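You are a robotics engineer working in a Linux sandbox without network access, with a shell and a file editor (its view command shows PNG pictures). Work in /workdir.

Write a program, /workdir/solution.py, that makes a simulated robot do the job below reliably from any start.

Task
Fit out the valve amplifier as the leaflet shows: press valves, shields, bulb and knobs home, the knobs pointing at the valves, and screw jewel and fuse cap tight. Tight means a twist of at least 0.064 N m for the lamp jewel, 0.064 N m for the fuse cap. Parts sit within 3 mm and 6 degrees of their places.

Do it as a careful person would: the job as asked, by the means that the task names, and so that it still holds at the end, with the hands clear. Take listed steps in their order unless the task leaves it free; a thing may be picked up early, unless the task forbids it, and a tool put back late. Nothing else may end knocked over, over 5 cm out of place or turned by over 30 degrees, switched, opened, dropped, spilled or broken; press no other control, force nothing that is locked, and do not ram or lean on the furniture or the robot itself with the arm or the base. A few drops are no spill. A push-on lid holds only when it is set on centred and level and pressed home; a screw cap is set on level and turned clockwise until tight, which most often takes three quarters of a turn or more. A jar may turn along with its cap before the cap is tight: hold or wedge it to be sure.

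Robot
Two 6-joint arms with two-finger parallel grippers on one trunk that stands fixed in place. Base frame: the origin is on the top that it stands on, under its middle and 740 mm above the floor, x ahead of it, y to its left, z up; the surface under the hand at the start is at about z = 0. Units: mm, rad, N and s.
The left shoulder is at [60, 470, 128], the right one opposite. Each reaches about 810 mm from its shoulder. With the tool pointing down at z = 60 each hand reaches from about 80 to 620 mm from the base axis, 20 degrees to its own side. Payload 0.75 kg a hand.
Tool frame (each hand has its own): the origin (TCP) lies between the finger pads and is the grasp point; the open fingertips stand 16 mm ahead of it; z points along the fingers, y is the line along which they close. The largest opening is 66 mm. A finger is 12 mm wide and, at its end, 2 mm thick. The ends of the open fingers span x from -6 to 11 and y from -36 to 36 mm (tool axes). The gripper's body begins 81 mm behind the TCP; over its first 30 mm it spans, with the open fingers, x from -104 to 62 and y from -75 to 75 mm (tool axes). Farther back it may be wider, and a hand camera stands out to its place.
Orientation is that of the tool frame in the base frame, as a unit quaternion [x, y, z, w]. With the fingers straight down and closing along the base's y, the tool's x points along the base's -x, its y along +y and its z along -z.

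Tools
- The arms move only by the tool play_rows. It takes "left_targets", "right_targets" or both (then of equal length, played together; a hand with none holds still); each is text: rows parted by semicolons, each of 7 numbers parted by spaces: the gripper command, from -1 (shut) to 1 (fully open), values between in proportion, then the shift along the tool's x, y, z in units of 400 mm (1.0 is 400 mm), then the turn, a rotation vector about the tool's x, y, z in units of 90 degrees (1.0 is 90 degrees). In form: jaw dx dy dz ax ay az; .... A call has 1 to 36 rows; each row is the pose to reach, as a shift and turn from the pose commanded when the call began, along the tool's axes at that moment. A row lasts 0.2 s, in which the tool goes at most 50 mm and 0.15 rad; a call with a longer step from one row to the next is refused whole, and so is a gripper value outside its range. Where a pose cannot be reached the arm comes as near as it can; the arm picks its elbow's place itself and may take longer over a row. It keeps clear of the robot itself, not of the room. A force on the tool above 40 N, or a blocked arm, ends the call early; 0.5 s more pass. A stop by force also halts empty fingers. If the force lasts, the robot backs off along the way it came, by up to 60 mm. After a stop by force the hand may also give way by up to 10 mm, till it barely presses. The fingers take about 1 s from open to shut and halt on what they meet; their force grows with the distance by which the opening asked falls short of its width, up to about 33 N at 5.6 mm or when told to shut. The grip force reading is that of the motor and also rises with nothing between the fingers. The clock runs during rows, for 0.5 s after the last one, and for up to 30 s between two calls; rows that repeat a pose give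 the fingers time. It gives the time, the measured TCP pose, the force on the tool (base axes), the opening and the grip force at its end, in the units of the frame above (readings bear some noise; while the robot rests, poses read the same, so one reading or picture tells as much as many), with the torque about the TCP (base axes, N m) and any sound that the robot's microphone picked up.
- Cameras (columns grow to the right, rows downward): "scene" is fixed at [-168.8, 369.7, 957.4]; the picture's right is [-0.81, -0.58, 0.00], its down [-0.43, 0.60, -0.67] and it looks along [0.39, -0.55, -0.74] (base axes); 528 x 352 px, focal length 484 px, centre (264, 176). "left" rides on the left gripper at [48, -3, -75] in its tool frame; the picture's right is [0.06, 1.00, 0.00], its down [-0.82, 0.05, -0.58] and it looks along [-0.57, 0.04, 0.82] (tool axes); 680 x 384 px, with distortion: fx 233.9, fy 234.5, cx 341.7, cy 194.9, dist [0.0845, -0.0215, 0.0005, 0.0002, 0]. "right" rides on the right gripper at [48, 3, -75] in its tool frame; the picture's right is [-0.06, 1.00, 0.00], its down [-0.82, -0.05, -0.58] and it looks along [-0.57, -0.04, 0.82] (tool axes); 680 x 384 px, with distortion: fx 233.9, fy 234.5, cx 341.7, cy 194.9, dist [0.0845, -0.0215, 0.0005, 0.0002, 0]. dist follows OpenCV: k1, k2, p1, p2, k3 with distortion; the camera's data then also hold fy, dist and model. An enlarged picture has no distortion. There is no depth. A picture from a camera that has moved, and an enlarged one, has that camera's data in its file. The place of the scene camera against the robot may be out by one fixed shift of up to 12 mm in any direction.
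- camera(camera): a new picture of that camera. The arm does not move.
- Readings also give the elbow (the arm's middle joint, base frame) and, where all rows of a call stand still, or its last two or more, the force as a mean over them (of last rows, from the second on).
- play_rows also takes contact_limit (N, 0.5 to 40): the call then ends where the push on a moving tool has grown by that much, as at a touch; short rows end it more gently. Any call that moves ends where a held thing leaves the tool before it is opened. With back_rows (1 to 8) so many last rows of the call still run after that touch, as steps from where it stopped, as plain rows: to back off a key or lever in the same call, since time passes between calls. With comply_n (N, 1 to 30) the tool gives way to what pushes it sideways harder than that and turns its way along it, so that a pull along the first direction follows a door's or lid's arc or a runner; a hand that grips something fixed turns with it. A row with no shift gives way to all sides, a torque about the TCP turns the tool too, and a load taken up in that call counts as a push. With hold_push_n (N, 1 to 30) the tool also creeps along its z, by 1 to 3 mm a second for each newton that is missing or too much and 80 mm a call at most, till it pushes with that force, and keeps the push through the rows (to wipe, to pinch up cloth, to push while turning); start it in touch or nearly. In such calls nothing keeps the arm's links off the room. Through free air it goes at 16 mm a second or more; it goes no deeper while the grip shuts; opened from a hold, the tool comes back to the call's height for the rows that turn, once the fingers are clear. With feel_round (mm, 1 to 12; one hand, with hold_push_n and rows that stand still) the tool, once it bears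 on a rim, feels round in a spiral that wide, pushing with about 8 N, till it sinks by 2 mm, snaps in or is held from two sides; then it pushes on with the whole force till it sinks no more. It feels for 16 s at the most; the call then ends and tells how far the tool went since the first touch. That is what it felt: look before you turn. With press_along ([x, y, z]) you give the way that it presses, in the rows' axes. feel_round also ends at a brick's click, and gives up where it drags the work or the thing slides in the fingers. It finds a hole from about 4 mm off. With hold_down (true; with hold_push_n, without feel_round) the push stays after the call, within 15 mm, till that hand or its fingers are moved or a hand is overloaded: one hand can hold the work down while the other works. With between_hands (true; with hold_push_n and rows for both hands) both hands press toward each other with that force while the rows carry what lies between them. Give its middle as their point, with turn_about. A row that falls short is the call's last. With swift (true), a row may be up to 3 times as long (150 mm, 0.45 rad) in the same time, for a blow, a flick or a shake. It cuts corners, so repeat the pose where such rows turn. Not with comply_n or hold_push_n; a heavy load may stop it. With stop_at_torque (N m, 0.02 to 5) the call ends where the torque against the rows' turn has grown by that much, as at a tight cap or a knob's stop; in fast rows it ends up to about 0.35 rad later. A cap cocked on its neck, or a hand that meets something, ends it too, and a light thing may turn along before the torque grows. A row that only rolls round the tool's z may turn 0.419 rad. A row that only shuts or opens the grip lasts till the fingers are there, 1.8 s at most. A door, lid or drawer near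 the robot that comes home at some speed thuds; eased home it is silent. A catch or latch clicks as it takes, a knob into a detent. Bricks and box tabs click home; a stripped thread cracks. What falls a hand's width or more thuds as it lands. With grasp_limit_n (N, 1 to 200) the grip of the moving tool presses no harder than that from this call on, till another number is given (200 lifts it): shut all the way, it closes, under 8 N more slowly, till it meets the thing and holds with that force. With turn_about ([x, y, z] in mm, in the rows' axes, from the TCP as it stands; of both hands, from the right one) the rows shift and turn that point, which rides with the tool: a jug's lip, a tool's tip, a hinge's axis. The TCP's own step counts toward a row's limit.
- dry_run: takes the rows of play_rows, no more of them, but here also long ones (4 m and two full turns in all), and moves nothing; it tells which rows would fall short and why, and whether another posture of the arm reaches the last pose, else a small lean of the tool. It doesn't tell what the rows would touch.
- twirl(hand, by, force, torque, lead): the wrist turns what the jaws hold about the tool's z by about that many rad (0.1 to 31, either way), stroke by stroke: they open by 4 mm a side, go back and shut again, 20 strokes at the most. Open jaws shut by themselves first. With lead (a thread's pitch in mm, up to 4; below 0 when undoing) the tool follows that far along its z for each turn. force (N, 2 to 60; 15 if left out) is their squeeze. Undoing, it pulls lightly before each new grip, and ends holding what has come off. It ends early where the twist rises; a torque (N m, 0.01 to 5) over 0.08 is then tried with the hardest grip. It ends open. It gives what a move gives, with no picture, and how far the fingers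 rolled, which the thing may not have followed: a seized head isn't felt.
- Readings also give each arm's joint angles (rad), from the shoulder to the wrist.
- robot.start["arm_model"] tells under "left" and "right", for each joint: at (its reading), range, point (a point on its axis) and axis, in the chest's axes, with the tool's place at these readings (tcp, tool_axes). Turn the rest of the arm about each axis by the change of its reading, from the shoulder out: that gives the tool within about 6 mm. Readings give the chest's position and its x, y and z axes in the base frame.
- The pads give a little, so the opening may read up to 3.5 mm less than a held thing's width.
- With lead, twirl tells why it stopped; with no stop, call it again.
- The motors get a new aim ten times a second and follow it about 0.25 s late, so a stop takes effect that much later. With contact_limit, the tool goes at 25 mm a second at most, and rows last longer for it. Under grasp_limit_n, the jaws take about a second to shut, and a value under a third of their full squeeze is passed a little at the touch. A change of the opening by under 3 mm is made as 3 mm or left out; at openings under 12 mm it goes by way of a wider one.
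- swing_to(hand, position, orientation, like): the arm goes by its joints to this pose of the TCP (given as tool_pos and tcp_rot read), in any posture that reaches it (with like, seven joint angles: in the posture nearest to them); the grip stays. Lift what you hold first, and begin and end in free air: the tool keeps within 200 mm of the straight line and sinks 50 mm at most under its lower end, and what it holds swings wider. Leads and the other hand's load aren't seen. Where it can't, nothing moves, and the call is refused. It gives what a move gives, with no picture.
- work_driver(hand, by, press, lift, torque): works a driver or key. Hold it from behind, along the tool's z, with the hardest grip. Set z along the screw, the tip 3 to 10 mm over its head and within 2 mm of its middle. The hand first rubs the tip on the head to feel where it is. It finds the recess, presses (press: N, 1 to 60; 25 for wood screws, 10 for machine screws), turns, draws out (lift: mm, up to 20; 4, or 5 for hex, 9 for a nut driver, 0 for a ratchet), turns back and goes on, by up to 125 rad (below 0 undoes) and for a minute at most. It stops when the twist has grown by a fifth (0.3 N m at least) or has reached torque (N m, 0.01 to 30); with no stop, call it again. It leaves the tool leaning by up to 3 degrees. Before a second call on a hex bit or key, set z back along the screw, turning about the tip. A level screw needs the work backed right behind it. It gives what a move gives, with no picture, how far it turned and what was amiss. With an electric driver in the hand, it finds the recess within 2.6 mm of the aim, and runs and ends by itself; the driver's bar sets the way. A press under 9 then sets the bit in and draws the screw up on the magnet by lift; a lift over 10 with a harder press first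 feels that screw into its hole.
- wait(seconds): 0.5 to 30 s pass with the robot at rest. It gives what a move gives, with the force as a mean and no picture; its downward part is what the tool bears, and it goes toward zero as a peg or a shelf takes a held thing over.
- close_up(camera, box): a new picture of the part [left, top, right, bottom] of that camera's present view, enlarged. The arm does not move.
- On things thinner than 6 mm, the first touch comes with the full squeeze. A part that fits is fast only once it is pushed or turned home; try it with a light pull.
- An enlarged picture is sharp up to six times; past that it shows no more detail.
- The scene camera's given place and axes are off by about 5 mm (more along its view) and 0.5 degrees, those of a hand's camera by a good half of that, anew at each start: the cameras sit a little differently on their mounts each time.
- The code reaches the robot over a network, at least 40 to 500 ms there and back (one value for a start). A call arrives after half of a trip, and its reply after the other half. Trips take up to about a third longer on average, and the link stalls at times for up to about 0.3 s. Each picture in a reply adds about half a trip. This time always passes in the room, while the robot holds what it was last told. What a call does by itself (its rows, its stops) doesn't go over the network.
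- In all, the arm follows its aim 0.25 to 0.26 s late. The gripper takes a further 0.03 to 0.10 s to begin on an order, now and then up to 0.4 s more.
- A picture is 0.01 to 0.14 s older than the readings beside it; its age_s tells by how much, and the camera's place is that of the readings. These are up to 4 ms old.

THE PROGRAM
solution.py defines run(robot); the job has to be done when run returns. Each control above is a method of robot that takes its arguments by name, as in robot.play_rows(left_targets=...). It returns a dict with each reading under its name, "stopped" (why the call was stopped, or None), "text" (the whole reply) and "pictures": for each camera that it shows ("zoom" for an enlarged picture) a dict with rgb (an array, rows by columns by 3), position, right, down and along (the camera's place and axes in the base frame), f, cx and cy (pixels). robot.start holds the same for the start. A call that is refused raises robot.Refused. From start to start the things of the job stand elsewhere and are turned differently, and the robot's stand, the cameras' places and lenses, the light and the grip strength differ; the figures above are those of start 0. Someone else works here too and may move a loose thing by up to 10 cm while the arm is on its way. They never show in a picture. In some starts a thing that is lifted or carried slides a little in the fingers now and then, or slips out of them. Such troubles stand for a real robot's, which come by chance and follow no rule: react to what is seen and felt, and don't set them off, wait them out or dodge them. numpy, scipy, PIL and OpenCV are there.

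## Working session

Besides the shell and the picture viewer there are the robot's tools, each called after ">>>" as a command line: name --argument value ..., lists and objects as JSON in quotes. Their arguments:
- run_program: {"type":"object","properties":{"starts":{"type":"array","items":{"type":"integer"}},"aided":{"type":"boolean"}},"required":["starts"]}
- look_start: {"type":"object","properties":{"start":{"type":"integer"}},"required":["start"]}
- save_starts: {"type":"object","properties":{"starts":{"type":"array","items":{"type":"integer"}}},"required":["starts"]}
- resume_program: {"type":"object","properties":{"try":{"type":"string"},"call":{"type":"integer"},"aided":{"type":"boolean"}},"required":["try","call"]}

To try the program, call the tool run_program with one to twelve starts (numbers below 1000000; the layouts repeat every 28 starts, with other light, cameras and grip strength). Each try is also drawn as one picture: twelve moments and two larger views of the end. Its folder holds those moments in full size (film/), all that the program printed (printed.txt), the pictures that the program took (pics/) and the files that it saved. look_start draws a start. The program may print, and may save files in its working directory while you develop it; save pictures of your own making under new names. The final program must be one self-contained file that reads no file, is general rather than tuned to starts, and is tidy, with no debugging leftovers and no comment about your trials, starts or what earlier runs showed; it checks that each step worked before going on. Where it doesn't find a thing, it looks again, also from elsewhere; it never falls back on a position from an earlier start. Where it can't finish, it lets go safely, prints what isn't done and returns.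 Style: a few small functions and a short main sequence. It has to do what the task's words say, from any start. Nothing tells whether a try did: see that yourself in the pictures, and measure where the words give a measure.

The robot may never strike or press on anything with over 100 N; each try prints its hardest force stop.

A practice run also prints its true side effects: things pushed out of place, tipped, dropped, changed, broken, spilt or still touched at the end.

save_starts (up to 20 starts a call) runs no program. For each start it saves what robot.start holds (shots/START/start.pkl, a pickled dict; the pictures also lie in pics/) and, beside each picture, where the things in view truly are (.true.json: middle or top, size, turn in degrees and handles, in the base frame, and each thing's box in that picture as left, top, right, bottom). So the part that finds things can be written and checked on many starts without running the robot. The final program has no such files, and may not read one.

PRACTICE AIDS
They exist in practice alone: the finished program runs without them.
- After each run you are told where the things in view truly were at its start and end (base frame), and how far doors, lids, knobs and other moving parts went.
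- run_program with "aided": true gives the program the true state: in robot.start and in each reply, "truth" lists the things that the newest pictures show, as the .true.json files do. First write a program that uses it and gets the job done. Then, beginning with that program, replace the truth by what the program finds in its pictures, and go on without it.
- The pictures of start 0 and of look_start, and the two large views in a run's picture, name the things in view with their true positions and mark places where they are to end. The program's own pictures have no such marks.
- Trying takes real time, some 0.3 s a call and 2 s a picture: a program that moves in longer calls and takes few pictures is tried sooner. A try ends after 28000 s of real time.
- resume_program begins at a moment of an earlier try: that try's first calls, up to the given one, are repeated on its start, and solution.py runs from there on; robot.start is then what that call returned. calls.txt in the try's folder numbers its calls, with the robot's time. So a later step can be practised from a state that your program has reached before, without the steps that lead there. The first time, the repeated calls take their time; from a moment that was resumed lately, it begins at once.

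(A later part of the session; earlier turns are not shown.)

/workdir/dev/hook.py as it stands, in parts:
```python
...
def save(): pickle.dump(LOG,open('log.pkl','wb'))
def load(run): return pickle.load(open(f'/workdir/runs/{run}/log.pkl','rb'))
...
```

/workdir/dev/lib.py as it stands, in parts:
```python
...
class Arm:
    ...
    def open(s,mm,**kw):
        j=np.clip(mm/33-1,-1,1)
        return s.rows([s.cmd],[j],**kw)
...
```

View /workdir/runs/053_start5248/film.png

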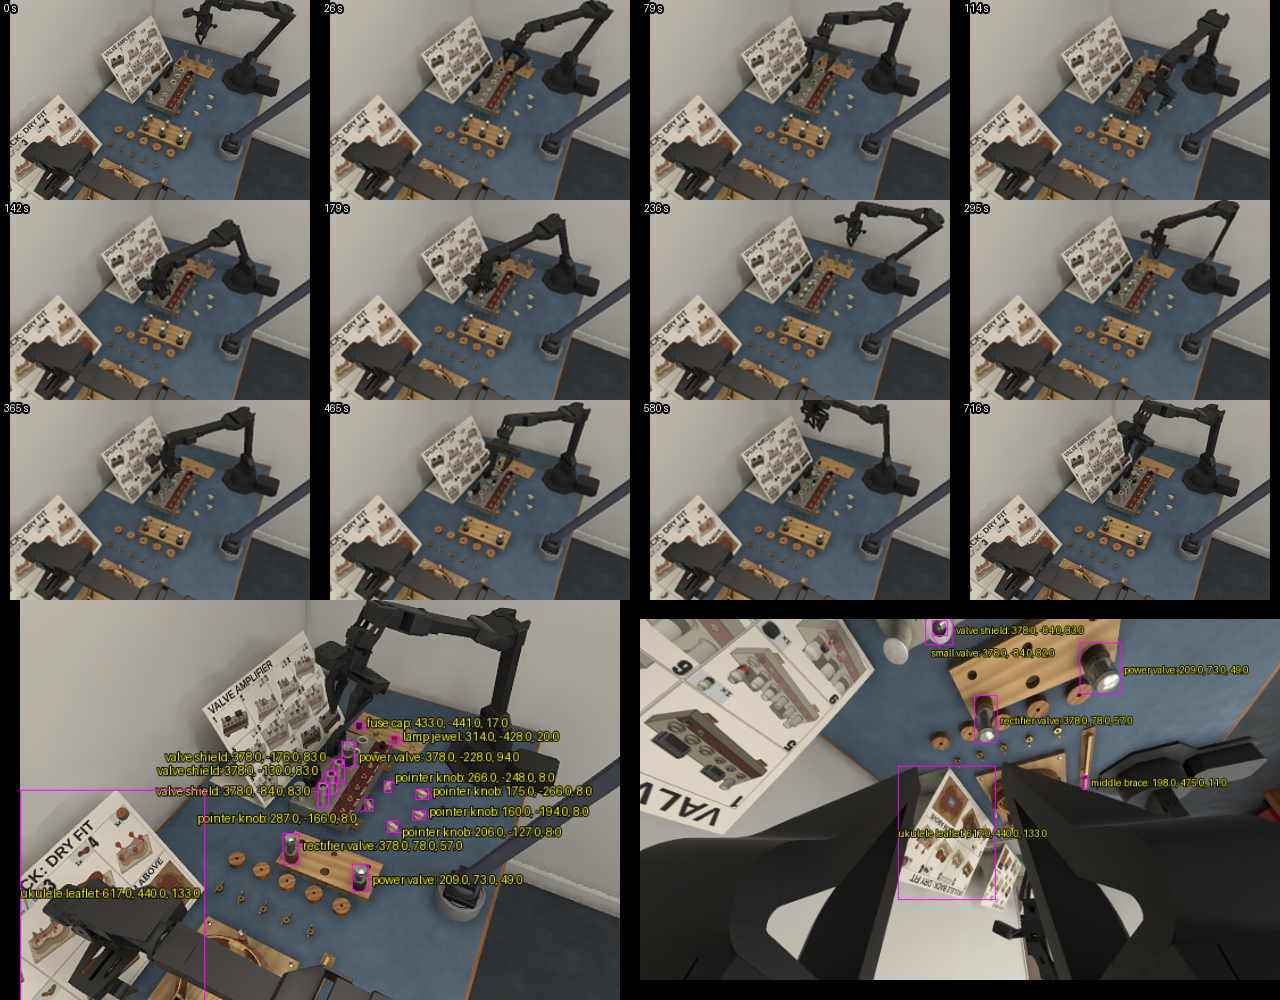

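```bash
cd /workdir; python - <<'E'
from PIL import Image, ImageDraw
d='runs/053_start5248/pics/'
names=['037_zoom','040_zoom','042_zoom','045_zoom','048_zoom','050_zoom','340_zoom','345_zoom']
W,H=680,384
im=Image.new('RGB',(W*2,H*4))
for i,n in enumerate(names):
    p=Image.open(d+n+'.png').convert('RGB').resize((W,H))
    ImageDraw.Draw(p).text((5,5),n,fill=(255,255,0))
    im.paste(p,((i%2)*W,(i//2)*H))
im.save('/tmp/r5248.png')
E
cat dev/t_survey.py; echo ------; cat dev/lib.py; echo -----; cat dev/t_marg.py; echo ----; cat dev/hook.py; echo ---; cat dev/tracing.py; cat dev/final.py; cat dev/full.py
```

```text
from hook import *
from sol import *
import glob
GT=pickle.load(open('/workdir/dev/gt.pkl','rb')); W=upright((378,-210,51.5))
for run in sum([[os.path.basename(d) for d in sorted(glob.glob('/workdir/runs/'+a+'*'))] for a in sys.argv[1:]],[]):
    L=[r for r in load(run) if r['tag']=='lookout'][:3]; out=run; t=time.time()
    for r,lk in zip(L,(OVER_BOARD, OVER_KNOBS, OVER_TRAY)):
        p=pic(r)
        for k in sorted([k for k in KINDS if k.lookout==lk],key=lambda k:-k.radius):
            f=sightings(p,k,k.foot); n=len(k.places)
            T=[P[:2,3] for nm,P in GT[run] if nm==k.name] if run in GT else [apply(inv(W),u['centre'])[:2] for u in r['truth'] if TRUE.get(u['name'])==k.name]
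            e=max(min([norm(P-q[:2,3]) for P in T]+[99]) for s,q in f[:n])-3.5*k.pointed*(run not in GT)
            for s,q in f[:n]: p.hide(apply(inv(p.camera),body(k,q)))
            out+=' | %s %.0f>%.0f'%(k.name[:2]+k.name[-1],100*f[n-1][0],100*f[n][0] if len(f)>n else 0)+(' e%.0f'%e if e>2.5 else '')
    print(out,flush=True)
------
import numpy as np, pickle, time, sys, os, cv2
from scipy.spatial.transform import Rotation as Rot
np.set_printoptions(precision=2, suppress=True, linewidth=160)
def T(R=None,p=None):
    M=np.eye(4)
    if R is not None: M[:3,:3]=R
    if p is not None: M[:3,3]=p
    return M
def rv(v): return Rot.from_rotvec(v).as_matrix()
def logR(R): return Rot.from_matrix(R).as_rotvec()
inv=np.linalg.inv
DOWN=np.diag([-1.,1,-1])
def tool_R(yaw=0,pitch=0,roll=0):
    """degrees; pitch>0: the fingers lean outward (towards tool -x)"""
    return rv([0,0,np.radians(yaw)])@rv([0,-np.radians(pitch),0])@rv([np.radians(roll),0,0])@DOWN
class Kin:
    def __init__(s,start,side):
        m=start['arm_model'][side]; k=[0,1,3,4,5,6]
        C=T(np.array(start['chest axes']).T,start['chest position'])
        s.at=np.array(m['at'])[k]; s.range=np.array(m['range'])[k]
        s.pt=np.array(m['point'])[k]@C[:3,:3].T+C[:3,3]
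        ax=np.array(m['axis'])[k]@C[:3,:3].T; s.ax=ax/np.linalg.norm(ax,axis=1)[:,None]
        s.T0=C@T(Rot.from_matrix(np.array(m['tool_axes']).T).as_matrix(),m['tcp'])
    def fk(s,q,jac=False):
        M=np.eye(4); A=[];P=[]
        for i in range(6):
            A.append(M[:3,:3]@s.ax[i]); P.append(M[:3,:3]@s.pt[i]+M[:3,3])
            R=rv(s.ax[i]*(q[i]-s.at[i])); M=M@T(R,s.pt[i]-R@s.pt[i])
        M=M@s.T0
        if not jac: return M
        A=np.array(A);P=np.array(P)
        return M,np.vstack([np.cross(A,M[:3,3]-P).T,A.T])
    def ik(s,G,q):
        q=np.array(q,float)
        for _ in range(60):
            M,J=s.fk(q,True)
            e=np.r_[G[:3,3]-M[:3,3],200*logR(G[:3,:3]@M[:3,:3].T)]
            if np.linalg.norm(e)<0.01: break
            J[3:]*=200
            d=np.linalg.solve(J.T@J+25*np.eye(6),J.T@e)
            d*=min(1,0.4/np.abs(d).max())
            q=np.clip(q+d,s.range[:,0],s.range[:,1])
        return q,np.linalg.norm(e)
class Arm:
    def __init__(s,robot,side='right'):
        s.r=robot; s.side=side; s.kin=Kin(robot.start,side); s.jaw=1.0; s.log=[]
        s.take(robot.start); s.cmd=s.pose.copy()
    def take(s,r):
        s.last=r; n=s.side
        s.pose=T(Rot.from_quat(r[n+'_tcp_rot']).as_matrix(),r[n+'_tool_pos'])
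        s.q=np.array(r[n+'_joint angles'])[[0,1,3,4,5,6]]
        s.force=np.array(r[n+'_contact_force']); s.torque=np.array(r[n+'_torque']); s.opening=r[n+'_opening']; s.grip=r[n+'_finger_force']
        s.time=r['time_s']
    def rows(s,poses,jaws=None,**kw):
        txt=[]
        for i,G in enumerate(poses):
            D=inv(s.cmd)@G
            j=s.jaw if jaws is None else jaws[i]
            txt.append(' '.join('%.5f'%v for v in [j,*(D[:3,3]/400),*(logR(D[:3,:3])/(np.pi/2))]))
        r=s.r.play_rows(**{s.side+'_targets':';'.join(txt)},**kw)
        s.take(r); s.cmd=poses[-1].copy()
        if jaws is not None: s.jaw=jaws[-1]
        if r['stopped']:
            print('STOPPED',r['stopped']); s.cmd=s.pose.copy()
        return r
    def path(s,G,step=40,turn=0.12,A=None):
        A=s.cmd if A is None else A
        w=logR(G[:3,:3]@A[:3,:3].T); d=G[:3,3]-A[:3,3]
        n=max(1,int(np.ceil(max(np.linalg.norm(d)/step,np.linalg.norm(w)/turn))))
        return [T(rv(w*k/n)@A[:3,:3],A[:3,3]+d*k/n) for k in range(1,n+1)]
    def goto(s,G,step=40,turn=0.12,hold=1,**kw):
        P=s.path(G,step,turn)+[G]*hold
        for i in range(0,len(P),36):
            r=s.rows(P[i:i+36],**kw)
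            if r['stopped']: break
        return r
    def open(s,mm,**kw):
        j=np.clip(mm/33-1,-1,1)
        return s.rows([s.cmd],[j],**kw)
    def pic(s,box=None,tag='',cam=None):
        cam=cam or s.side
        r=s.r.camera(camera=cam) if box is None else s.r.close_up(camera=cam,box=[int(v) for v in box])
        p=list(r['pictures'].values())[0]
        p=dict(p,pose=s.pose.copy(),cmd=s.cmd.copy(),q=s.q.copy(),tag=tag,opening=s.opening,box=box,cam=cam,truth=r.get('truth'))
        s.log.append(p); return p
    def save(s,name='log.pkl'):
        pickle.dump(s.log,open(name,'wb'))
    def show(s,tag=''):
        D=s.pose[:3,3]-s.cmd[:3,3]
        print(tag,'t',s.time,'pos',s.pose[:3,3],'lag',D,np.degrees(logR(s.pose[:3,:3]@s.cmd[:3,:3].T)),'F',s.force,'Tq',s.torque,'open',s.opening,s.grip,'q',s.q)
-----
from hook import *
from sol import *
import glob,collections
GT=pickle.load(open('gt.pkl','rb'))
fac=float(sys.argv[1])
def tone(c):
    l=np.log(c+10); return l-fac*l.mean(-1,keepdims=True)
sol.tone=tone
TP=collections.defaultdict(list);FP=collections.defaultdict(list);ER=collections.defaultdict(list)
for run in GT:
    L=[r for r in load(run) if r['tag']=='lookout']
    for r,l in zip(L,(OVER_BOARD,OVER_KNOBS,OVER_TRAY)):
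        if l==OVER_KNOBS and len(sys.argv)<3: continue
        p=pic(r); A=distinct([(*f,k) for k in KINDS if k.lookout==l for f in sightings(p,k,k.foot)])
        for nm,P in GT[run]:
            if KIND[nm].lookout!=l: continue
            m=[a for a in A if a[2].name==nm and norm(a[1][:2,3]-P[:2,3])<6]
            TP[nm].append(m[0][0] if m else 0); ER[nm].append(norm(m[0][1][:2,3]-P[:2,3]) if m else 9)
        for a in A:
            if min(norm(a[1][:2,3]-P[:2,3]) for nm,P in GT[run] if nm==a[2].name)>=6: FP[a[2].name].append(a[0])
for k in TP: print(fac,k,'true',np.sort(TP[k])[:3],'false',np.sort(FP[k])[::-1][:3],'err',np.max(ER[k]).round(1))
----
"""dev only: logs pictures and state"""
import sys,pickle,time,os,numpy as np,cv2
sys.path.insert(0,'/workdir/dev')
import sol
np.set_printoptions(precision=2,suppress=True,linewidth=170)
LOG=[]; S=dict(n=0,tag='',truth={},time=0)
class Proxy:
    def __init__(s,r): s.r=r; s.start=r.start; s.Refused=r.Refused; s.last=r.start
    def __getattr__(s,name):
        def f(**k):
            r=getattr(s.r,name)(**k); S['n']+=1
            if name in('camera','close_up'): S['shot']=list(r['pictures'].values())[0]; S['truthnow']=r.get('truth')
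            else:
                s.last=r; S['time']=r['time_s']
                for l in r['text'].split('\n'):
                    if 'heard:' in l or not l.startswith(('left','right_','right joints','time_s','chest','stopped','the right tool went')): print('   ',S['n'],l[:150])
                if r.get('stopped') and 'it sank' not in r['stopped']: print('    STOP',S['n'],r['stopped'][:170])
            return r
        return f
_look=sol.Arm.look
def look(a,box=None):
    p=_look(a,box); sh=dict(S['shot']); sh['jpg']=cv2.imencode('.png',sh.pop('rgb'))[1]
    p.rec=dict(shot=sh,joints=p.joints,opening=p.opening,camera=p.camera,mount=a.mount,chassis=a.chassis,tag=S['tag'],truth=S['truthnow'],n=S['n'],box=box,marks=[],goal=a.goal.copy())
    LOG.append(p.rec); return p
sol.Arm.look=look
def save(): pickle.dump(LOG,open('log.pkl','wb'))
def load(run): return pickle.load(open(f'/workdir/runs/{run}/log.pkl','rb'))
def rgb(r): return cv2.imdecode(r['shot']['jpg'],1)
def pic(r,hide=True,s=sol):
    p=s.Picture(dict(r['shot'],rgb=rgb(r)),r['joints'],r['opening']); p.camera=r['camera']; p.rec=r
    if hide:
        for side in (1,-1): p.hide(s.apply(np.linalg.inv(r['mount']),(s.FINGER+(0,r['opening']/2,0))*(1,side,1)))
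    return p
def draw(p,items,k=1,gain=1.3,mask=True):
    im=np.clip(rgb(p.rec)[...,::-1]*gain,0,255).astype(np.uint8)
    if mask: im[np.isnan(p.colours[...,0])]+=np.array([40,0,40],np.uint8)
    im=cv2.resize(im,None,fx=k,fy=k,interpolation=cv2.INTER_CUBIC)
    for kind,pose,txt in items:
        P=np.linalg.inv(p.camera)@pose; uv=(p.trace(p.outline(kind,P,40),P)[0]+.5)*k-.5
        for u,v in uv:
            if abs(u)<1e4 and abs(v)<1e4: cv2.circle(im,(int(u*8+.5),int(v*8+.5)),6,(0,255,0),-1,cv2.LINE_AA,3)
        if txt: cv2.putText(im,txt,(int(np.clip(uv[:,0].max(),0,im.shape[1]-110)),int(np.clip(uv[:,1].mean(),12,im.shape[0]-3))),0,.45,(0,255,255),1)
    return im
def mont(ims,cols):
    h=max(i.shape[0] for i in ims); w=max(i.shape[1] for i in ims); M=np.zeros(((len(ims)+cols-1)//cols*h,cols*w,3),np.uint8)
    for i,im in enumerate(ims): M[i//cols*h:i//cols*h+im.shape[0],i%cols*w:i%cols*w+im.shape[1]]=im
    return M
KIND={k.name:k for k in sol.KINDS}
TRUE={'small valve':'small valve','valve shield':'shield','power valve':'power valve','rectifier valve':'rectifier','pilot bulb':'bulb','lamp jewel':'jewel','glass fuse':'fuse','fuse cap':'fuse cap','pointer knob':'knob'}
---
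"""dev only: traces the steps into trace.txt"""
from hook import *
import hook
from numpy.linalg import inv,norm
OUT=open('trace.txt','w',buffering=1); W=sol.upright((378,-210,51.5))
def say(*a): print(*a,file=OUT)
hook.print=say; print=__builtins__["print"]
sol.print=lambda *a:(say('TROUBLE',*a),print(S.get('i'),*a,end='; '))
def wrapf(owner,name,after=None,before=None):
    f=getattr(owner,name)
    def g(*a,**k):
        if before: before(*a,**k)
        r=f(*a,**k)
        if after: after(r,*a,**k)
        return r
    setattr(owner,name,g)
def tag(t):
    def f(*a,**k): S['tag']=t
    return f
def refined(r,picture,kind,pose,*a,**k):
    if S['tag']=='lookout': return
    picture.rec['marks'].append((kind.name,r[1],'%.2f'%r[0]))
    say(f"  pic{len(LOG)-1} {S['tag']} like {r[0]:.2f} crisp {picture.crispness(kind,r[1]):.2f} at",r[1][:3,3].round(1),'head %.0f tilt %.1f'%(sol.heading(r[1][:3,0]),np.degrees(np.arccos(min(1,r[1][2,2])))))
wrapf(sol,'refine',refined)
for n,t in (('survey','lookout'),('take','take'),('line_up','hover'),('lead_in','lead'),('press','press'),('screw','screw'),('let_go','letgo'),('press_top','top'),('straighten','straight'),('put_down','down'),('check_pointer','check')):
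    if hasattr(sol,n): wrapf(sol,n,before=tag(t))
wrapf(sol,'survey',lambda r,arm,bench,*a:say('  survey',[(k.name[:2],*p[:2,3].round().astype(int).tolist()) for k,p in bench.loose]))
wrapf(sol,'lead_in',lambda r,*a:say('  led in' if r is not None else '  MISS'))
wrapf(sol,'press_top',before=lambda *a:say('  TOP'))
wrapf(sol,'sweep',lambda r,*a:say('  sweep',np.round(r)))
wrapf(sol,'take',lambda r,arm,*a:say('  took, opening',arm.opening,'held',r.pose[:3,3].round(1),'grasp',r.grasp.round(),'yaw',round(r.yaw),'head %.0f'%sol.heading(r.source[:3,0])))
def lined(r,arm,held,place,missed):
    if LOG[-1]['n']!=S['n']:
        if 'truth' not in arm.robot.start or not S.get('hover',1): return say('  seat',(r-np.r_[place,held.kind.home,0,0]).round(1))
        arm.look_at(held.kind,arm.tool(arm.joints)@held.pose,25)
    rec=LOG[-1]; k=held.kind; tool=rec['camera']@inv(rec['mount']); P=tool@held.pose; c=sol.apply(P,(3.1*k.pointed,0,k.height/2)); txt=''
    t=min([t for t in rec['truth'] or [] if TRUE.get(t['name'])==k.name],key=lambda t:norm(sol.apply(inv(W),t['centre'])-c),default=None)
    if t and norm(sol.apply(inv(W),t['centre'])-c)<25: txt='TRUE %.1f,%.1f,%.1f/%d'%(*(sol.upright((0,0,0),r[3])[:3,:3].T@(sol.apply(inv(W),t['centre'])-c)),t['tilt'])
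    say('  seat',(r-np.r_[place,k.home,0,0]).round(1),'tip',arm.tip.round(1),'opening',arm.opening,txt)
wrapf(sol,'line_up',lined)
def moved(r,arm,goal,*a,**k):
    if S['tag']:
        e=arm.stance()-goal
        say(f"    {S['n']} {S['tag']} z {arm.stance()[2]:.1f} yaw {arm.stance()[3]:.0f} err {e[0]:.1f} {e[1]:.1f} {e[2]:.1f} {e[3]:.1f} {e[4]:.1f} push {k.get('push',0):.0f} F",np.round(arm.robot.last['right_contact_force']).astype(int),f"T {arm.twist:.2f} o {arm.opening}")
wrapf(sol.Arm,'move',moved)
wrapf(sol.Arm,'grip',lambda r,arm,o:say('    grip',o,'err',(arm.stance()-arm.goal)[:3].round(1),'o',arm.opening) if o==0 and S['tag']=='take' else 0)
wrapf(sol.Arm,'feel',lambda r,arm:say('    FEEL',arm.stance().round(1)))
def checkpoint(arm,bench,i):
    d={k:v for k,v in arm.__dict__.items() if k!='robot'}; S['i']=i
    b={k:[(x.name,p) for x,p in v] for k,v in bench.__dict__.items() if k!='tried'}
    pickle.dump((d,b,S['n']),open(f'ck{i}.pkl','wb')); say(f"== {i} call {S['n']} t {S['time']:.0f}")
def restore(robot,path):
    d,b,n=pickle.load(open(path,'rb')); arm=sol.Arm.__new__(sol.Arm); arm.roll=0; arm.__dict__.update(d); arm.robot=robot; S['n']=n
    bench=sol.Bench(); bench.__dict__.update({k:[(KIND[x],p) for x,p in v] for k,v in b.items()})
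    if 'right_tool_pos' in robot.start: arm.read(robot.start)
    return arm,bench

_la=sol.Arm.look_at
def look_at(arm,kind,pose,margin):
    p=_la(arm,kind,pose,margin); p.rec['expected']=(kind.name,pose); return p
sol.Arm.look_at=look_at
"""last true pose of each place's part in aided runs"""
from hook import *
import glob
from numpy.linalg import norm
order=[(k,p) for k in sol.KINDS for p in k.places]
Z={'small valve':82,'shield':83,'power valve':94.3,'rectifier':102,'bulb':63.5,'jewel':73,'fuse':66,'fuse cap':77,'knob':61}
for d in sorted(sum([glob.glob('/workdir/runs/'+a+'*') for a in sys.argv[1:]],[])):
    L=load(os.path.basename(d)); out=[]
    for i,(k,p) in enumerate(order):
        c=np.array([378+p[0]+3*k.pointed,-210+p[1],Z[k.name]]); last=None
        for r in L:
            for t in r['truth'] or []:
                if TRUE.get(t['name'])==k.name and norm(t['centre']-c)<9: last=t
        if last is None: out.append(f'{i}:?'); continue
        e=last['centre']-c
        if norm(e)>1.6 or last['tilt']>2 or (k.pointed and abs(last['yaw']+90)>2): out.append(f"{i}:{norm(e[:2]):.1f}/{e[2]:.0f}/{last['tilt']}"+(f"/{last['yaw']+90:.0f}" if k.pointed else ''))
    print(os.path.basename(d),' '.join(out))
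import sys; sys.path.insert(0,'/workdir/dev')

import tracing as tr
from hook import Proxy,S,save,sol
RESUME=None; LAST=18
def run(robot):
    robot=Proxy(robot); first=0; fails=0
    try:
        if RESUME: arm,bench=tr.restore(robot,'/workdir/runs/%s/ck%d.pkl'%RESUME); first=RESUME[1]
        else:
            arm,bench=sol.Arm(robot),sol.Bench(); sol.calibrate(arm); sol.survey(arm,bench)
        for i,(kind,place) in list(enumerate([(k,p) for k in sol.KINDS for p in k.places]))[first:LAST]:
            tr.checkpoint(arm,bench,i); tr.say(kind.name,place)
            try: sol.fit_part(arm,bench,kind,place)
            except sol.Trouble as e:
                print(i,'FAILED'); tr.say('FAILED',e); bench.fitted.append((kind,sol.upright((*place,kind.home)))); fails+=1
                if fails>1: break
        arm.travel((-120,0,170,0,20)); S['tag']='end'; arm.look()
    finally: save()
```

View /tmp/r5248.png

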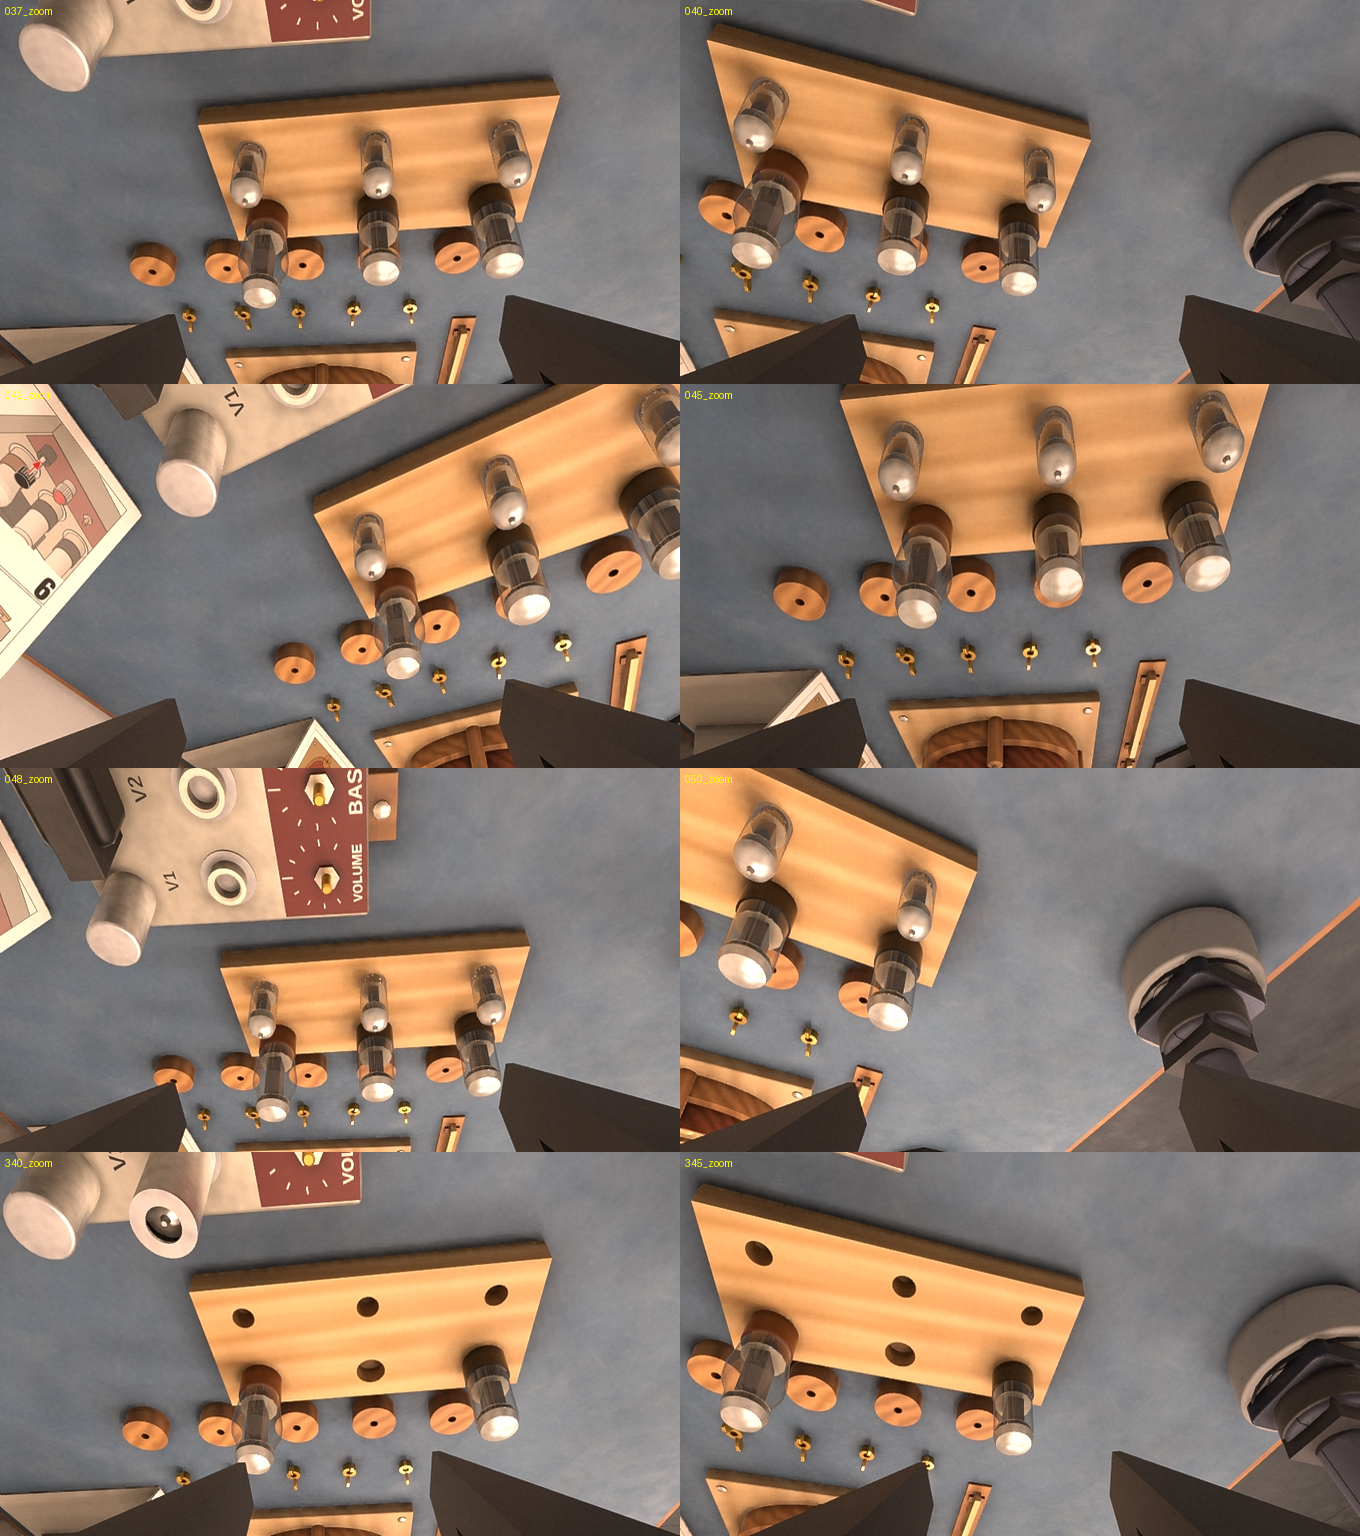

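```bash
cd /workdir; cp solution.py old/solution_053.py; ls runs/*/log.pkl | wc -l; ls runs/*/log.pkl | sed 's/runs.//; s/.log.pkl//' | tr '\n' ' '; echo; head -30 runs/053_start5248/calls.txt | cut -c1-200; cat runs/053_start5248/pics/037_zoom.json; ls shots | wc -l; ls shots | tr '\n' ' '; nproc; free -g; df -h . | tail -1
```

```text
116
004_start0 005_start0 005_start1 005_start10 005_start11 005_start2 005_start3 005_start4 005_start5 005_start6 005_start7 005_start8 005_start9 006_start0 006_start3 006_start4 006_start9 007_start0 007_start9 009_start0 010_start0 011_start0 013_start0 014_start0 015_start0 016_start0 017_start0 018_start0 019_start0 022_start0 023_start0 024_start1 024_start12 024_start13 024_start14 024_start17 024_start2 024_start3 024_start5 024_start7 024_start9 025_start0 026_start0 027_start1 027_start12 027_start14 027_start17 027_start3 027_start7 028_start28 028_start30 028_start31 028_start32 028_start33 028_start34 028_start36 028_start37 028_start38 028_start39 028_start40 028_start41 029_start33 030_start33 032_start31 032_start32 032_start33 032_start36 032_start39 032_start40 032_start41 032_start57 032_start60 032_start63 032_start66 032_start72 034_start1008 034_start1037 034_start1066 034_start1097 034_start1126 034_start1157 034_start1191 034_start42 034_start43 034_start45 034_start46 034_start47 035_start36 035_start39 035_start41 035_start45 035_start46 035_start47 036_start2019 036_start2050 036_start2079 036_start2109 036_start2140 036_start2169 036_start2198 036_start2228 036_start2257 036_start2286 036_start2315 036_start2333 037_start2169 038_start2169 039_start2169 040_start2169 041_start2169 043_start23 043_start27 044_start23 046_start3036 050_start27 051_start27 
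1 3.2 s play_rows
2 4.1 s play_rows
3 4.2 s camera
4 6.2 s play_rows
5 6.3 s camera
6 7.4 s play_rows
7 7.5 s camera
8 8.8 s play_rows
9 12.1 s play_rows
10 12.2 s camera
11 17.3 s play_rows
12 17.4 s camera
13 21.5 s play_rows
14 21.6 s camera
15 25.9 s play_rows
16 26.0 s camera
17 29.7 s play_rows
18 29.8 s camera
19 33.6 s play_rows
20 33.8 s camera
21 36.3 s play_rows
22 36.5 s camera
23 37.8 s play_rows
24 42.0 s play_rows
25 42.1 s close_up
26 51.9 s play_rows
27 52.0 s close_up
28 79.2 s play_rows
29 79.3 s close_up
30 87.2 s play_rows
{"position": [309.4, -185.0, 330.0], "right": [-0.9937, 0.0948, 0.0612], "down": [0.1012, 0.5099, 0.8543], "along": [0.0498, 0.855, -0.5162], "f": 484.8, "cx": 343.3, "cy": 387.8, "age_s": 0.017}20
0 1 10 11 12 13 14 15 16 17 18 19 2 3 4 5 6 7 8 9 2
               total        used        free      shared  buff/cache   available
Mem:               3           0           3           0           0           3
Swap:              0           0           0
/dev/vda        252G  8.1G   74G  10% /
```

>>> save_starts --starts '[5248,5157,6000,6001,6002,6003,6004,6005,6006,6007,6008,6009,6010,6011,6012,6013,6014,6015,6016,6017]'

```text
shots/5248: start.pkl, pics/000_scene.true.json, pics/000_right.true.json, pics/000_left.true.json
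shots/5157: start.pkl, pics/000_scene.true.json, pics/000_right.true.json, pics/000_left.true.json
shots/6000: start.pkl, pics/000_scene.true.json, pics/000_right.true.json, pics/000_left.true.json
shots/6001: start.pkl, pics/000_scene.true.json, pics/000_right.true.json, pics/000_left.true.json
shots/6002: start.pkl, pics/000_scene.true.json, pics/000_right.true.json, pics/000_left.true.json
shots/6003: start.pkl, pics/000_scene.true.json, pics/000_right.true.json, pics/000_left.true.json
shots/6004: start.pkl, pics/000_scene.true.json, pics/000_right.true.json, pics/000_left.true.json
shots/6005: start.pkl, pics/000_scene.true.json, pics/000_right.true.json, pics/000_left.true.json
shots/6006: start.pkl, pics/000_scene.true.json, pics/000_right.true.json, pics/000_left.true.json
shots/6007: start.pkl, pics/000_scene.true.json, pics/000_right.true.json, pics/000_left.true.json
shots/6008: start.pkl, pics/000_scene.true.json, pics/000_right.true.json, pics/000_left.true.json
shots/6009: start.pkl, pics/000_scene.true.json, pics/000_right.true.json, pics/000_left.true.json
shots/6010: start.pkl, pics/000_scene.true.json, pics/000_right.true.json, pics/000_left.true.json
shots/6011: start.pkl, pics/000_scene.true.json, pics/000_right.true.json, pics/000_left.true.json
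shots/6012: start.pkl, pics/000_scene.true.json, pics/000_right.true.json, pics/000_left.true.json
shots/6013: start.pkl, pics/000_scene.true.json, pics/000_right.true.json, pics/000_left.true.json
shots/6014: start.pkl, pics/000_scene.true.json, pics/000_right.true.json, pics/000_left.true.json
shots/6015: start.pkl, pics/000_scene.true.json, pics/000_right.true.json, pics/000_left.true.json
shots/6016: start.pkl, pics/000_scene.true.json, pics/000_right.true.json, pics/000_left.true.json
shots/6017: start.pkl, pics/000_scene.true.json, pics/000_right.true.json, pics/000_left.true.json
```

```bash
cd /workdir; ls runs | grep -E "^(042|045|052|053)" | sed 's/.*start//' | tr '\n' ','; echo; cat runs/053_start5248/pics/003_right.json; echo; python - <<'E'
import pickle
s=pickle.load(open('shots/5248/start.pkl','rb'))
print(s.keys()); print({k:(v if k!='rgb' else v.shape) for k,v in s['pictures']['right'].items()})
from PIL import Image, ImageDraw
names=[5248,5157]+list(range(6000,6018))
im=Image.new('RGB',(340*5,192*4))
for i,n in enumerate(names):
    p=Image.open(f'shots/{n}/pics/000_right.png').convert('RGB').resize((340,192))
    ImageDraw.Draw(p).text((5,5),str(n),fill=(255,255,0))
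    im.paste(p,((i%5)*340,(i//5)*192))
im.save('/tmp/starts.png')
E
```

```text
20,21,22,23,24,25,26,27,3019,3036,3066,3107,3108,3137,3166,3195,3224,3253,3282,3311,4012,4041,4070,4099,4129,4159,4188,4217,4246,4275,4304,4333,5012,5041,5070,5099,5128,5157,5186,5215,5248,5278,5314,5343,
{"position": [212.1, -457.1, 335.8], "right": [0.7941, 0.6059, 0.0489], "down": [0.1707, -0.2994, 0.9388], "along": [0.5833, -0.7371, -0.3411], "f": 233.9, "cx": 341.7, "cy": 194.9, "fy": 234.5, "dist": [0.0845, -0.0215, 0.0005, 0.0002, 0], "model": "radial", "age_s": 0.036}
dict_keys(['stopped', 'text', 'time_s', 'left_tool_pos', 'left_tcp_rot', 'left_contact_force', 'left_torque', 'left_opening', 'left_finger_force', 'left_joint angles', 'left_elbow', 'right_tool_pos', 'right_tcp_rot', 'right_contact_force', 'right_torque', 'right_opening', 'right_finger_force', 'right_joint angles', 'right_elbow', 'chest position', 'chest axes', 'pictures', 'arm_model'])
{'position': array([ 258.3, -393.7,  331.8]), 'right': array([ 0.0566,  0.9984, -0.0073]), 'down': array([ 0.8226, -0.0426,  0.567 ]), 'along': array([ 0.5658, -0.0381, -0.8238]), 'f': 233.9, 'cx': 341.7, 'cy': 194.9, 'fy': 234.5, 'dist': array([ 0.0845, -0.0215,  0.0005,  0.0002,  0.    ]), 'model': 'radial', 'age_s': 0.019, 'rgb': (384, 680, 3)}
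```

View /tmp/starts.png

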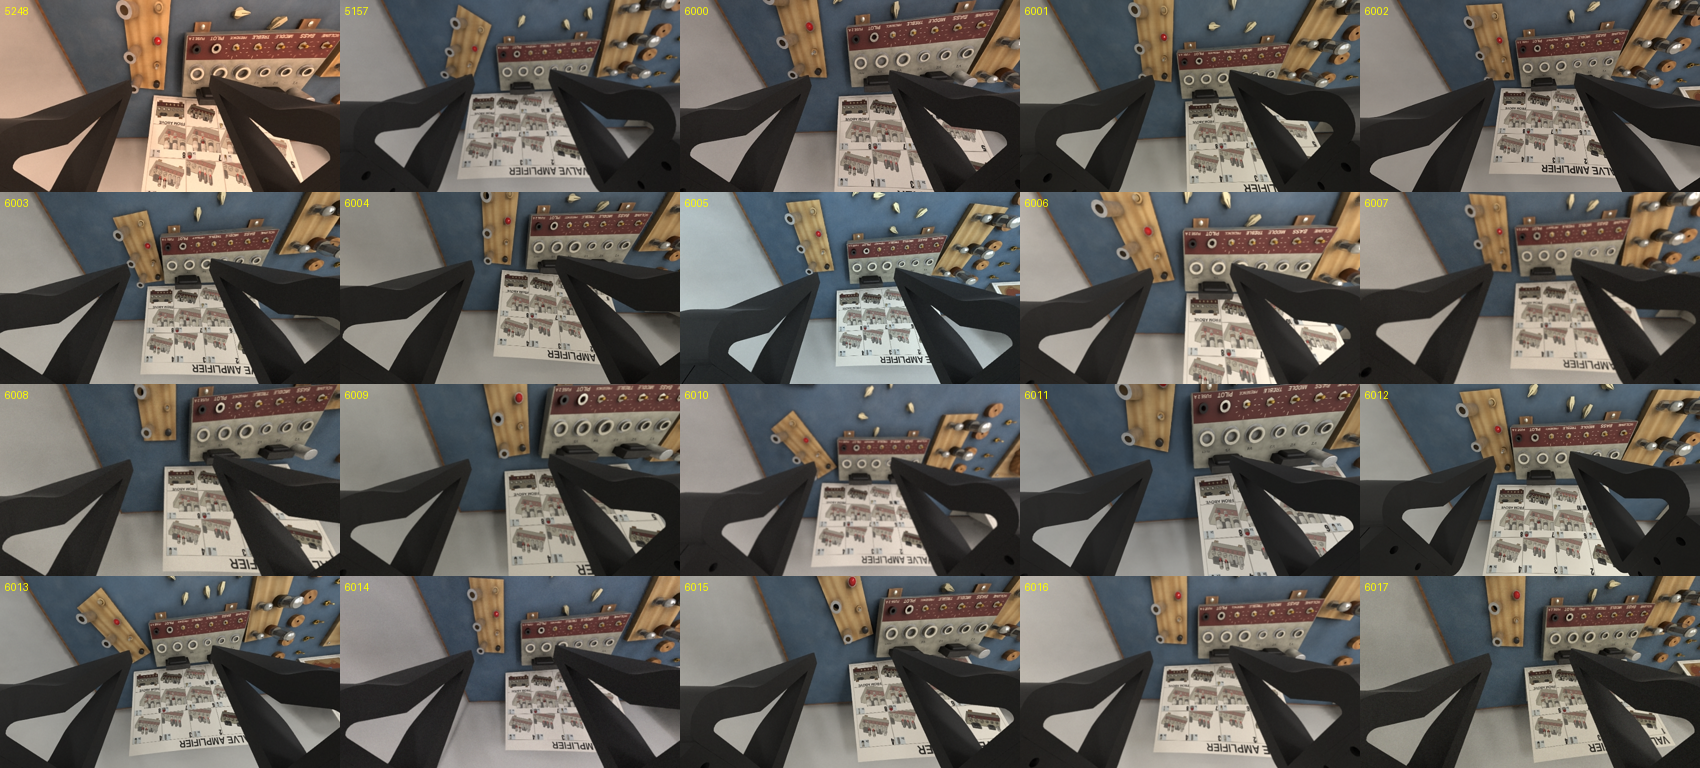

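>>> save_starts --starts '[3019,3036,3066,3107,3108,3137,3166,3195,3224,3253,3282,3311,4012,4041,4070,4099,4129,4159,4188,4217]'

```text
shots/3019: start.pkl, pics/000_scene.true.json, pics/000_right.true.json, pics/000_left.true.json
shots/3036: start.pkl, pics/000_scene.true.json, pics/000_right.true.json, pics/000_left.true.json
shots/3066: start.pkl, pics/000_scene.true.json, pics/000_right.true.json, pics/000_left.true.json
shots/3107: start.pkl, pics/000_scene.true.json, pics/000_right.true.json, pics/000_left.true.json
shots/3108: start.pkl, pics/000_scene.true.json, pics/000_right.true.json, pics/000_left.true.json
shots/3137: start.pkl, pics/000_scene.true.json, pics/000_right.true.json, pics/000_left.true.json
shots/3166: start.pkl, pics/000_scene.true.json, pics/000_right.true.json, pics/000_left.true.json
shots/3195: start.pkl, pics/000_scene.true.json, pics/000_right.true.json, pics/000_left.true.json
shots/3224: start.pkl, pics/000_scene.true.json, pics/000_right.true.json, pics/000_left.true.json
shots/3253: start.pkl, pics/000_scene.true.json, pics/000_right.true.json, pics/000_left.true.json
shots/3282: start.pkl, pics/000_scene.true.json, pics/000_right.true.json, pics/000_left.true.json
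shots/3311: start.pkl, pics/000_scene.true.json, pics/000_right.true.json, pics/000_left.true.json
shots/4012: start.pkl, pics/000_scene.true.json, pics/000_right.true.json, pics/000_left.true.json
shots/4041: start.pkl, pics/000_scene.true.json, pics/000_right.true.json, pics/000_left.true.json
shots/4070: start.pkl, pics/000_scene.true.json, pics/000_right.true.json, pics/000_left.true.json
shots/4099: start.pkl, pics/000_scene.true.json, pics/000_right.true.json, pics/000_left.true.json
shots/4129: start.pkl, pics/000_scene.true.json, pics/000_right.true.json, pics/000_left.true.json
shots/4159: start.pkl, pics/000_scene.true.json, pics/000_right.true.json, pics/000_left.true.json
shots/4188: start.pkl, pics/000_scene.true.json, pics/000_right.true.json, pics/000_left.true.json
shots/4217: start.pkl, pics/000_scene.true.json, pics/000_right.true.json, pics/000_left.true.json
```

>>> save_starts --starts '[4246,4275,4304,4333,5012,5041,5070,5099,5128,5186,5215,5278,5314,5343,6018,6019,6020,6021,6022,6023]'

```text
shots/4246: start.pkl, pics/000_scene.true.json, pics/000_right.true.json, pics/000_left.true.json
shots/4275: start.pkl, pics/000_scene.true.json, pics/000_right.true.json, pics/000_left.true.json
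shots/4304: start.pkl, pics/000_scene.true.json, pics/000_right.true.json, pics/000_left.true.json
shots/4333: start.pkl, pics/000_scene.true.json, pics/000_right.true.json, pics/000_left.true.json
shots/5012: start.pkl, pics/000_scene.true.json, pics/000_right.true.json, pics/000_left.true.json
shots/5041: start.pkl, pics/000_scene.true.json, pics/000_right.true.json, pics/000_left.true.json
shots/5070: start.pkl, pics/000_scene.true.json, pics/000_right.true.json, pics/000_left.true.json
shots/5099: start.pkl, pics/000_scene.true.json, pics/000_right.true.json, pics/000_left.true.json
shots/5128: start.pkl, pics/000_scene.true.json, pics/000_right.true.json, pics/000_left.true.json
shots/5186: start.pkl, pics/000_scene.true.json, pics/000_right.true.json, pics/000_left.true.json
shots/5215: start.pkl, pics/000_scene.true.json, pics/000_right.true.json, pics/000_left.true.json
shots/5278: start.pkl, pics/000_scene.true.json, pics/000_right.true.json, pics/000_left.true.json
shots/5314: start.pkl, pics/000_scene.true.json, pics/000_right.true.json, pics/000_left.true.json
shots/5343: start.pkl, pics/000_scene.true.json, pics/000_right.true.json, pics/000_left.true.json
shots/6018: start.pkl, pics/000_scene.true.json, pics/000_right.true.json, pics/000_left.true.json
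shots/6019: start.pkl, pics/000_scene.true.json, pics/000_right.true.json, pics/000_left.true.json
shots/6020: start.pkl, pics/000_scene.true.json, pics/000_right.true.json, pics/000_left.true.json
shots/6021: start.pkl, pics/000_scene.true.json, pics/000_right.true.json, pics/000_left.true.json
shots/6022: start.pkl, pics/000_scene.true.json, pics/000_right.true.json, pics/000_left.true.json
shots/6023: start.pkl, pics/000_scene.true.json, pics/000_right.true.json, pics/000_left.true.json
```

>>> save_starts --starts '[6024,6025,6026,6027,6028,6029,6030,6031,6032,6033,6034,6035,6036,6037,6038,6039,6040,6041,6042,6043]'

```text
shots/6024: start.pkl, pics/000_scene.true.json, pics/000_right.true.json, pics/000_left.true.json
shots/6025: start.pkl, pics/000_scene.true.json, pics/000_right.true.json, pics/000_left.true.json
shots/6026: start.pkl, pics/000_scene.true.json, pics/000_right.true.json, pics/000_left.true.json
shots/6027: start.pkl, pics/000_scene.true.json, pics/000_right.true.json, pics/000_left.true.json
shots/6028: start.pkl, pics/000_scene.true.json, pics/000_right.true.json, pics/000_left.true.json
shots/6029: start.pkl, pics/000_scene.true.json, pics/000_right.true.json, pics/000_left.true.json
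shots/6030: start.pkl, pics/000_scene.true.json, pics/000_right.true.json, pics/000_left.true.json
shots/6031: start.pkl, pics/000_scene.true.json, pics/000_right.true.json, pics/000_left.true.json
shots/6032: start.pkl, pics/000_scene.true.json, pics/000_right.true.json, pics/000_left.true.json
shots/6033: start.pkl, pics/000_scene.true.json, pics/000_right.true.json, pics/000_left.true.json
shots/6034: start.pkl, pics/000_scene.true.json, pics/000_right.true.json, pics/000_left.true.json
shots/6035: start.pkl, pics/000_scene.true.json, pics/000_right.true.json, pics/000_left.true.json
shots/6036: start.pkl, pics/000_scene.true.json, pics/000_right.true.json, pics/000_left.true.json
shots/6037: start.pkl, pics/000_scene.true.json, pics/000_right.true.json, pics/000_left.true.json
shots/6038: start.pkl, pics/000_scene.true.json, pics/000_right.true.json, pics/000_left.true.json
shots/6039: start.pkl, pics/000_scene.true.json, pics/000_right.true.json, pics/000_left.true.json
shots/6040: start.pkl, pics/000_scene.true.json, pics/000_right.true.json, pics/000_left.true.json
shots/6041: start.pkl, pics/000_scene.true.json, pics/000_right.true.json, pics/000_left.true.json
shots/6042: start.pkl, pics/000_scene.true.json, pics/000_right.true.json, pics/000_left.true.json
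shots/6043: start.pkl, pics/000_scene.true.json, pics/000_right.true.json, pics/000_left.true.json
```

>>> save_starts --starts '[6044,6045,6046,6047,6048,6049,6050,6051,6052,6053,6054,6055,6056,6057,6058,6059,6060,6061,6062,6063]'

```text
shots/6044: start.pkl, pics/000_scene.true.json, pics/000_right.true.json, pics/000_left.true.json
shots/6045: start.pkl, pics/000_scene.true.json, pics/000_right.true.json, pics/000_left.true.json
shots/6046: start.pkl, pics/000_scene.true.json, pics/000_right.true.json, pics/000_left.true.json
shots/6047: start.pkl, pics/000_scene.true.json, pics/000_right.true.json, pics/000_left.true.json
shots/6048: start.pkl, pics/000_scene.true.json, pics/000_right.true.json, pics/000_left.true.json
shots/6049: start.pkl, pics/000_scene.true.json, pics/000_right.true.json, pics/000_left.true.json
shots/6050: start.pkl, pics/000_scene.true.json, pics/000_right.true.json, pics/000_left.true.json
shots/6051: start.pkl, pics/000_scene.true.json, pics/000_right.true.json, pics/000_left.true.json
shots/6052: start.pkl, pics/000_scene.true.json, pics/000_right.true.json, pics/000_left.true.json
shots/6053: start.pkl, pics/000_scene.true.json, pics/000_right.true.json, pics/000_left.true.json
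shots/6054: start.pkl, pics/000_scene.true.json, pics/000_right.true.json, pics/000_left.true.json
shots/6055: start.pkl, pics/000_scene.true.json, pics/000_right.true.json, pics/000_left.true.json
shots/6056: start.pkl, pics/000_scene.true.json, pics/000_right.true.json, pics/000_left.true.json
shots/6057: start.pkl, pics/000_scene.true.json, pics/000_right.true.json, pics/000_left.true.json
shots/6058: start.pkl, pics/000_scene.true.json, pics/000_right.true.json, pics/000_left.true.json
shots/6059: start.pkl, pics/000_scene.true.json, pics/000_right.true.json, pics/000_left.true.json
shots/6060: start.pkl, pics/000_scene.true.json, pics/000_right.true.json, pics/000_left.true.json
shots/6061: start.pkl, pics/000_scene.true.json, pics/000_right.true.json, pics/000_left.true.json
shots/6062: start.pkl, pics/000_scene.true.json, pics/000_right.true.json, pics/000_left.true.json
shots/6063: start.pkl, pics/000_scene.true.json, pics/000_right.true.json, pics/000_left.true.json
```

>>> save_starts --starts '[6064,6065,6066,6067,6068,6069,6070,6071,6072,6073,6074,6075,6076,6077,6078,6079,6080,6081,6082,6083]'

```text
shots/6064: start.pkl, pics/000_scene.true.json, pics/000_right.true.json, pics/000_left.true.json
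shots/6065: start.pkl, pics/000_scene.true.json, pics/000_right.true.json, pics/000_left.true.json
shots/6066: start.pkl, pics/000_scene.true.json, pics/000_right.true.json, pics/000_left.true.json
shots/6067: start.pkl, pics/000_scene.true.json, pics/000_right.true.json, pics/000_left.true.json
shots/6068: start.pkl, pics/000_scene.true.json, pics/000_right.true.json, pics/000_left.true.json
shots/6069: start.pkl, pics/000_scene.true.json, pics/000_right.true.json, pics/000_left.true.json
shots/6070: start.pkl, pics/000_scene.true.json, pics/000_right.true.json, pics/000_left.true.json
shots/6071: start.pkl, pics/000_scene.true.json, pics/000_right.true.json, pics/000_left.true.json
shots/6072: start.pkl, pics/000_scene.true.json, pics/000_right.true.json, pics/000_left.true.json
shots/6073: start.pkl, pics/000_scene.true.json, pics/000_right.true.json, pics/000_left.true.json
shots/6074: start.pkl, pics/000_scene.true.json, pics/000_right.true.json, pics/000_left.true.json
shots/6075: start.pkl, pics/000_scene.true.json, pics/000_right.true.json, pics/000_left.true.json
shots/6076: start.pkl, pics/000_scene.true.json, pics/000_right.true.json, pics/000_left.true.json
shots/6077: start.pkl, pics/000_scene.true.json, pics/000_right.true.json, pics/000_left.true.json
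shots/6078: start.pkl, pics/000_scene.true.json, pics/000_right.true.json, pics/000_left.true.json
shots/6079: start.pkl, pics/000_scene.true.json, pics/000_right.true.json, pics/000_left.true.json
shots/6080: start.pkl, pics/000_scene.true.json, pics/000_right.true.json, pics/000_left.true.json
shots/6081: start.pkl, pics/000_scene.true.json, pics/000_right.true.json, pics/000_left.true.json
shots/6082: start.pkl, pics/000_scene.true.json, pics/000_right.true.json, pics/000_left.true.json
shots/6083: start.pkl, pics/000_scene.true.json, pics/000_right.true.json, pics/000_left.true.json
```

>>> save_starts --starts '[6084,6085,6086,6087,6088,6089,6090,6091,6092,6093,6094,6095,6096,6097,6098,6099,6100,6101,6102,6103]'

```text
shots/6084: start.pkl, pics/000_scene.true.json, pics/000_right.true.json, pics/000_left.true.json
shots/6085: start.pkl, pics/000_scene.true.json, pics/000_right.true.json, pics/000_left.true.json
shots/6086: start.pkl, pics/000_scene.true.json, pics/000_right.true.json, pics/000_left.true.json
shots/6087: start.pkl, pics/000_scene.true.json, pics/000_right.true.json, pics/000_left.true.json
shots/6088: start.pkl, pics/000_scene.true.json, pics/000_right.true.json, pics/000_left.true.json
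shots/6089: start.pkl, pics/000_scene.true.json, pics/000_right.true.json, pics/000_left.true.json
shots/6090: start.pkl, pics/000_scene.true.json, pics/000_right.true.json, pics/000_left.true.json
shots/6091: start.pkl, pics/000_scene.true.json, pics/000_right.true.json, pics/000_left.true.json
shots/6092: start.pkl, pics/000_scene.true.json, pics/000_right.true.json, pics/000_left.true.json
shots/6093: start.pkl, pics/000_scene.true.json, pics/000_right.true.json, pics/000_left.true.json
shots/6094: start.pkl, pics/000_scene.true.json, pics/000_right.true.json, pics/000_left.true.json
shots/6095: start.pkl, pics/000_scene.true.json, pics/000_right.true.json, pics/000_left.true.json
shots/6096: start.pkl, pics/000_scene.true.json, pics/000_right.true.json, pics/000_left.true.json
shots/6097: start.pkl, pics/000_scene.true.json, pics/000_right.true.json, pics/000_left.true.json
shots/6098: start.pkl, pics/000_scene.true.json, pics/000_right.true.json, pics/000_left.true.json
shots/6099: start.pkl, pics/000_scene.true.json, pics/000_right.true.json, pics/000_left.true.json
shots/6100: start.pkl, pics/000_scene.true.json, pics/000_right.true.json, pics/000_left.true.json
shots/6101: start.pkl, pics/000_scene.true.json, pics/000_right.true.json, pics/000_left.true.json
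shots/6102: start.pkl, pics/000_scene.true.json, pics/000_right.true.json, pics/000_left.true.json
shots/6103: start.pkl, pics/000_scene.true.json, pics/000_right.true.json, pics/000_left.true.json
```

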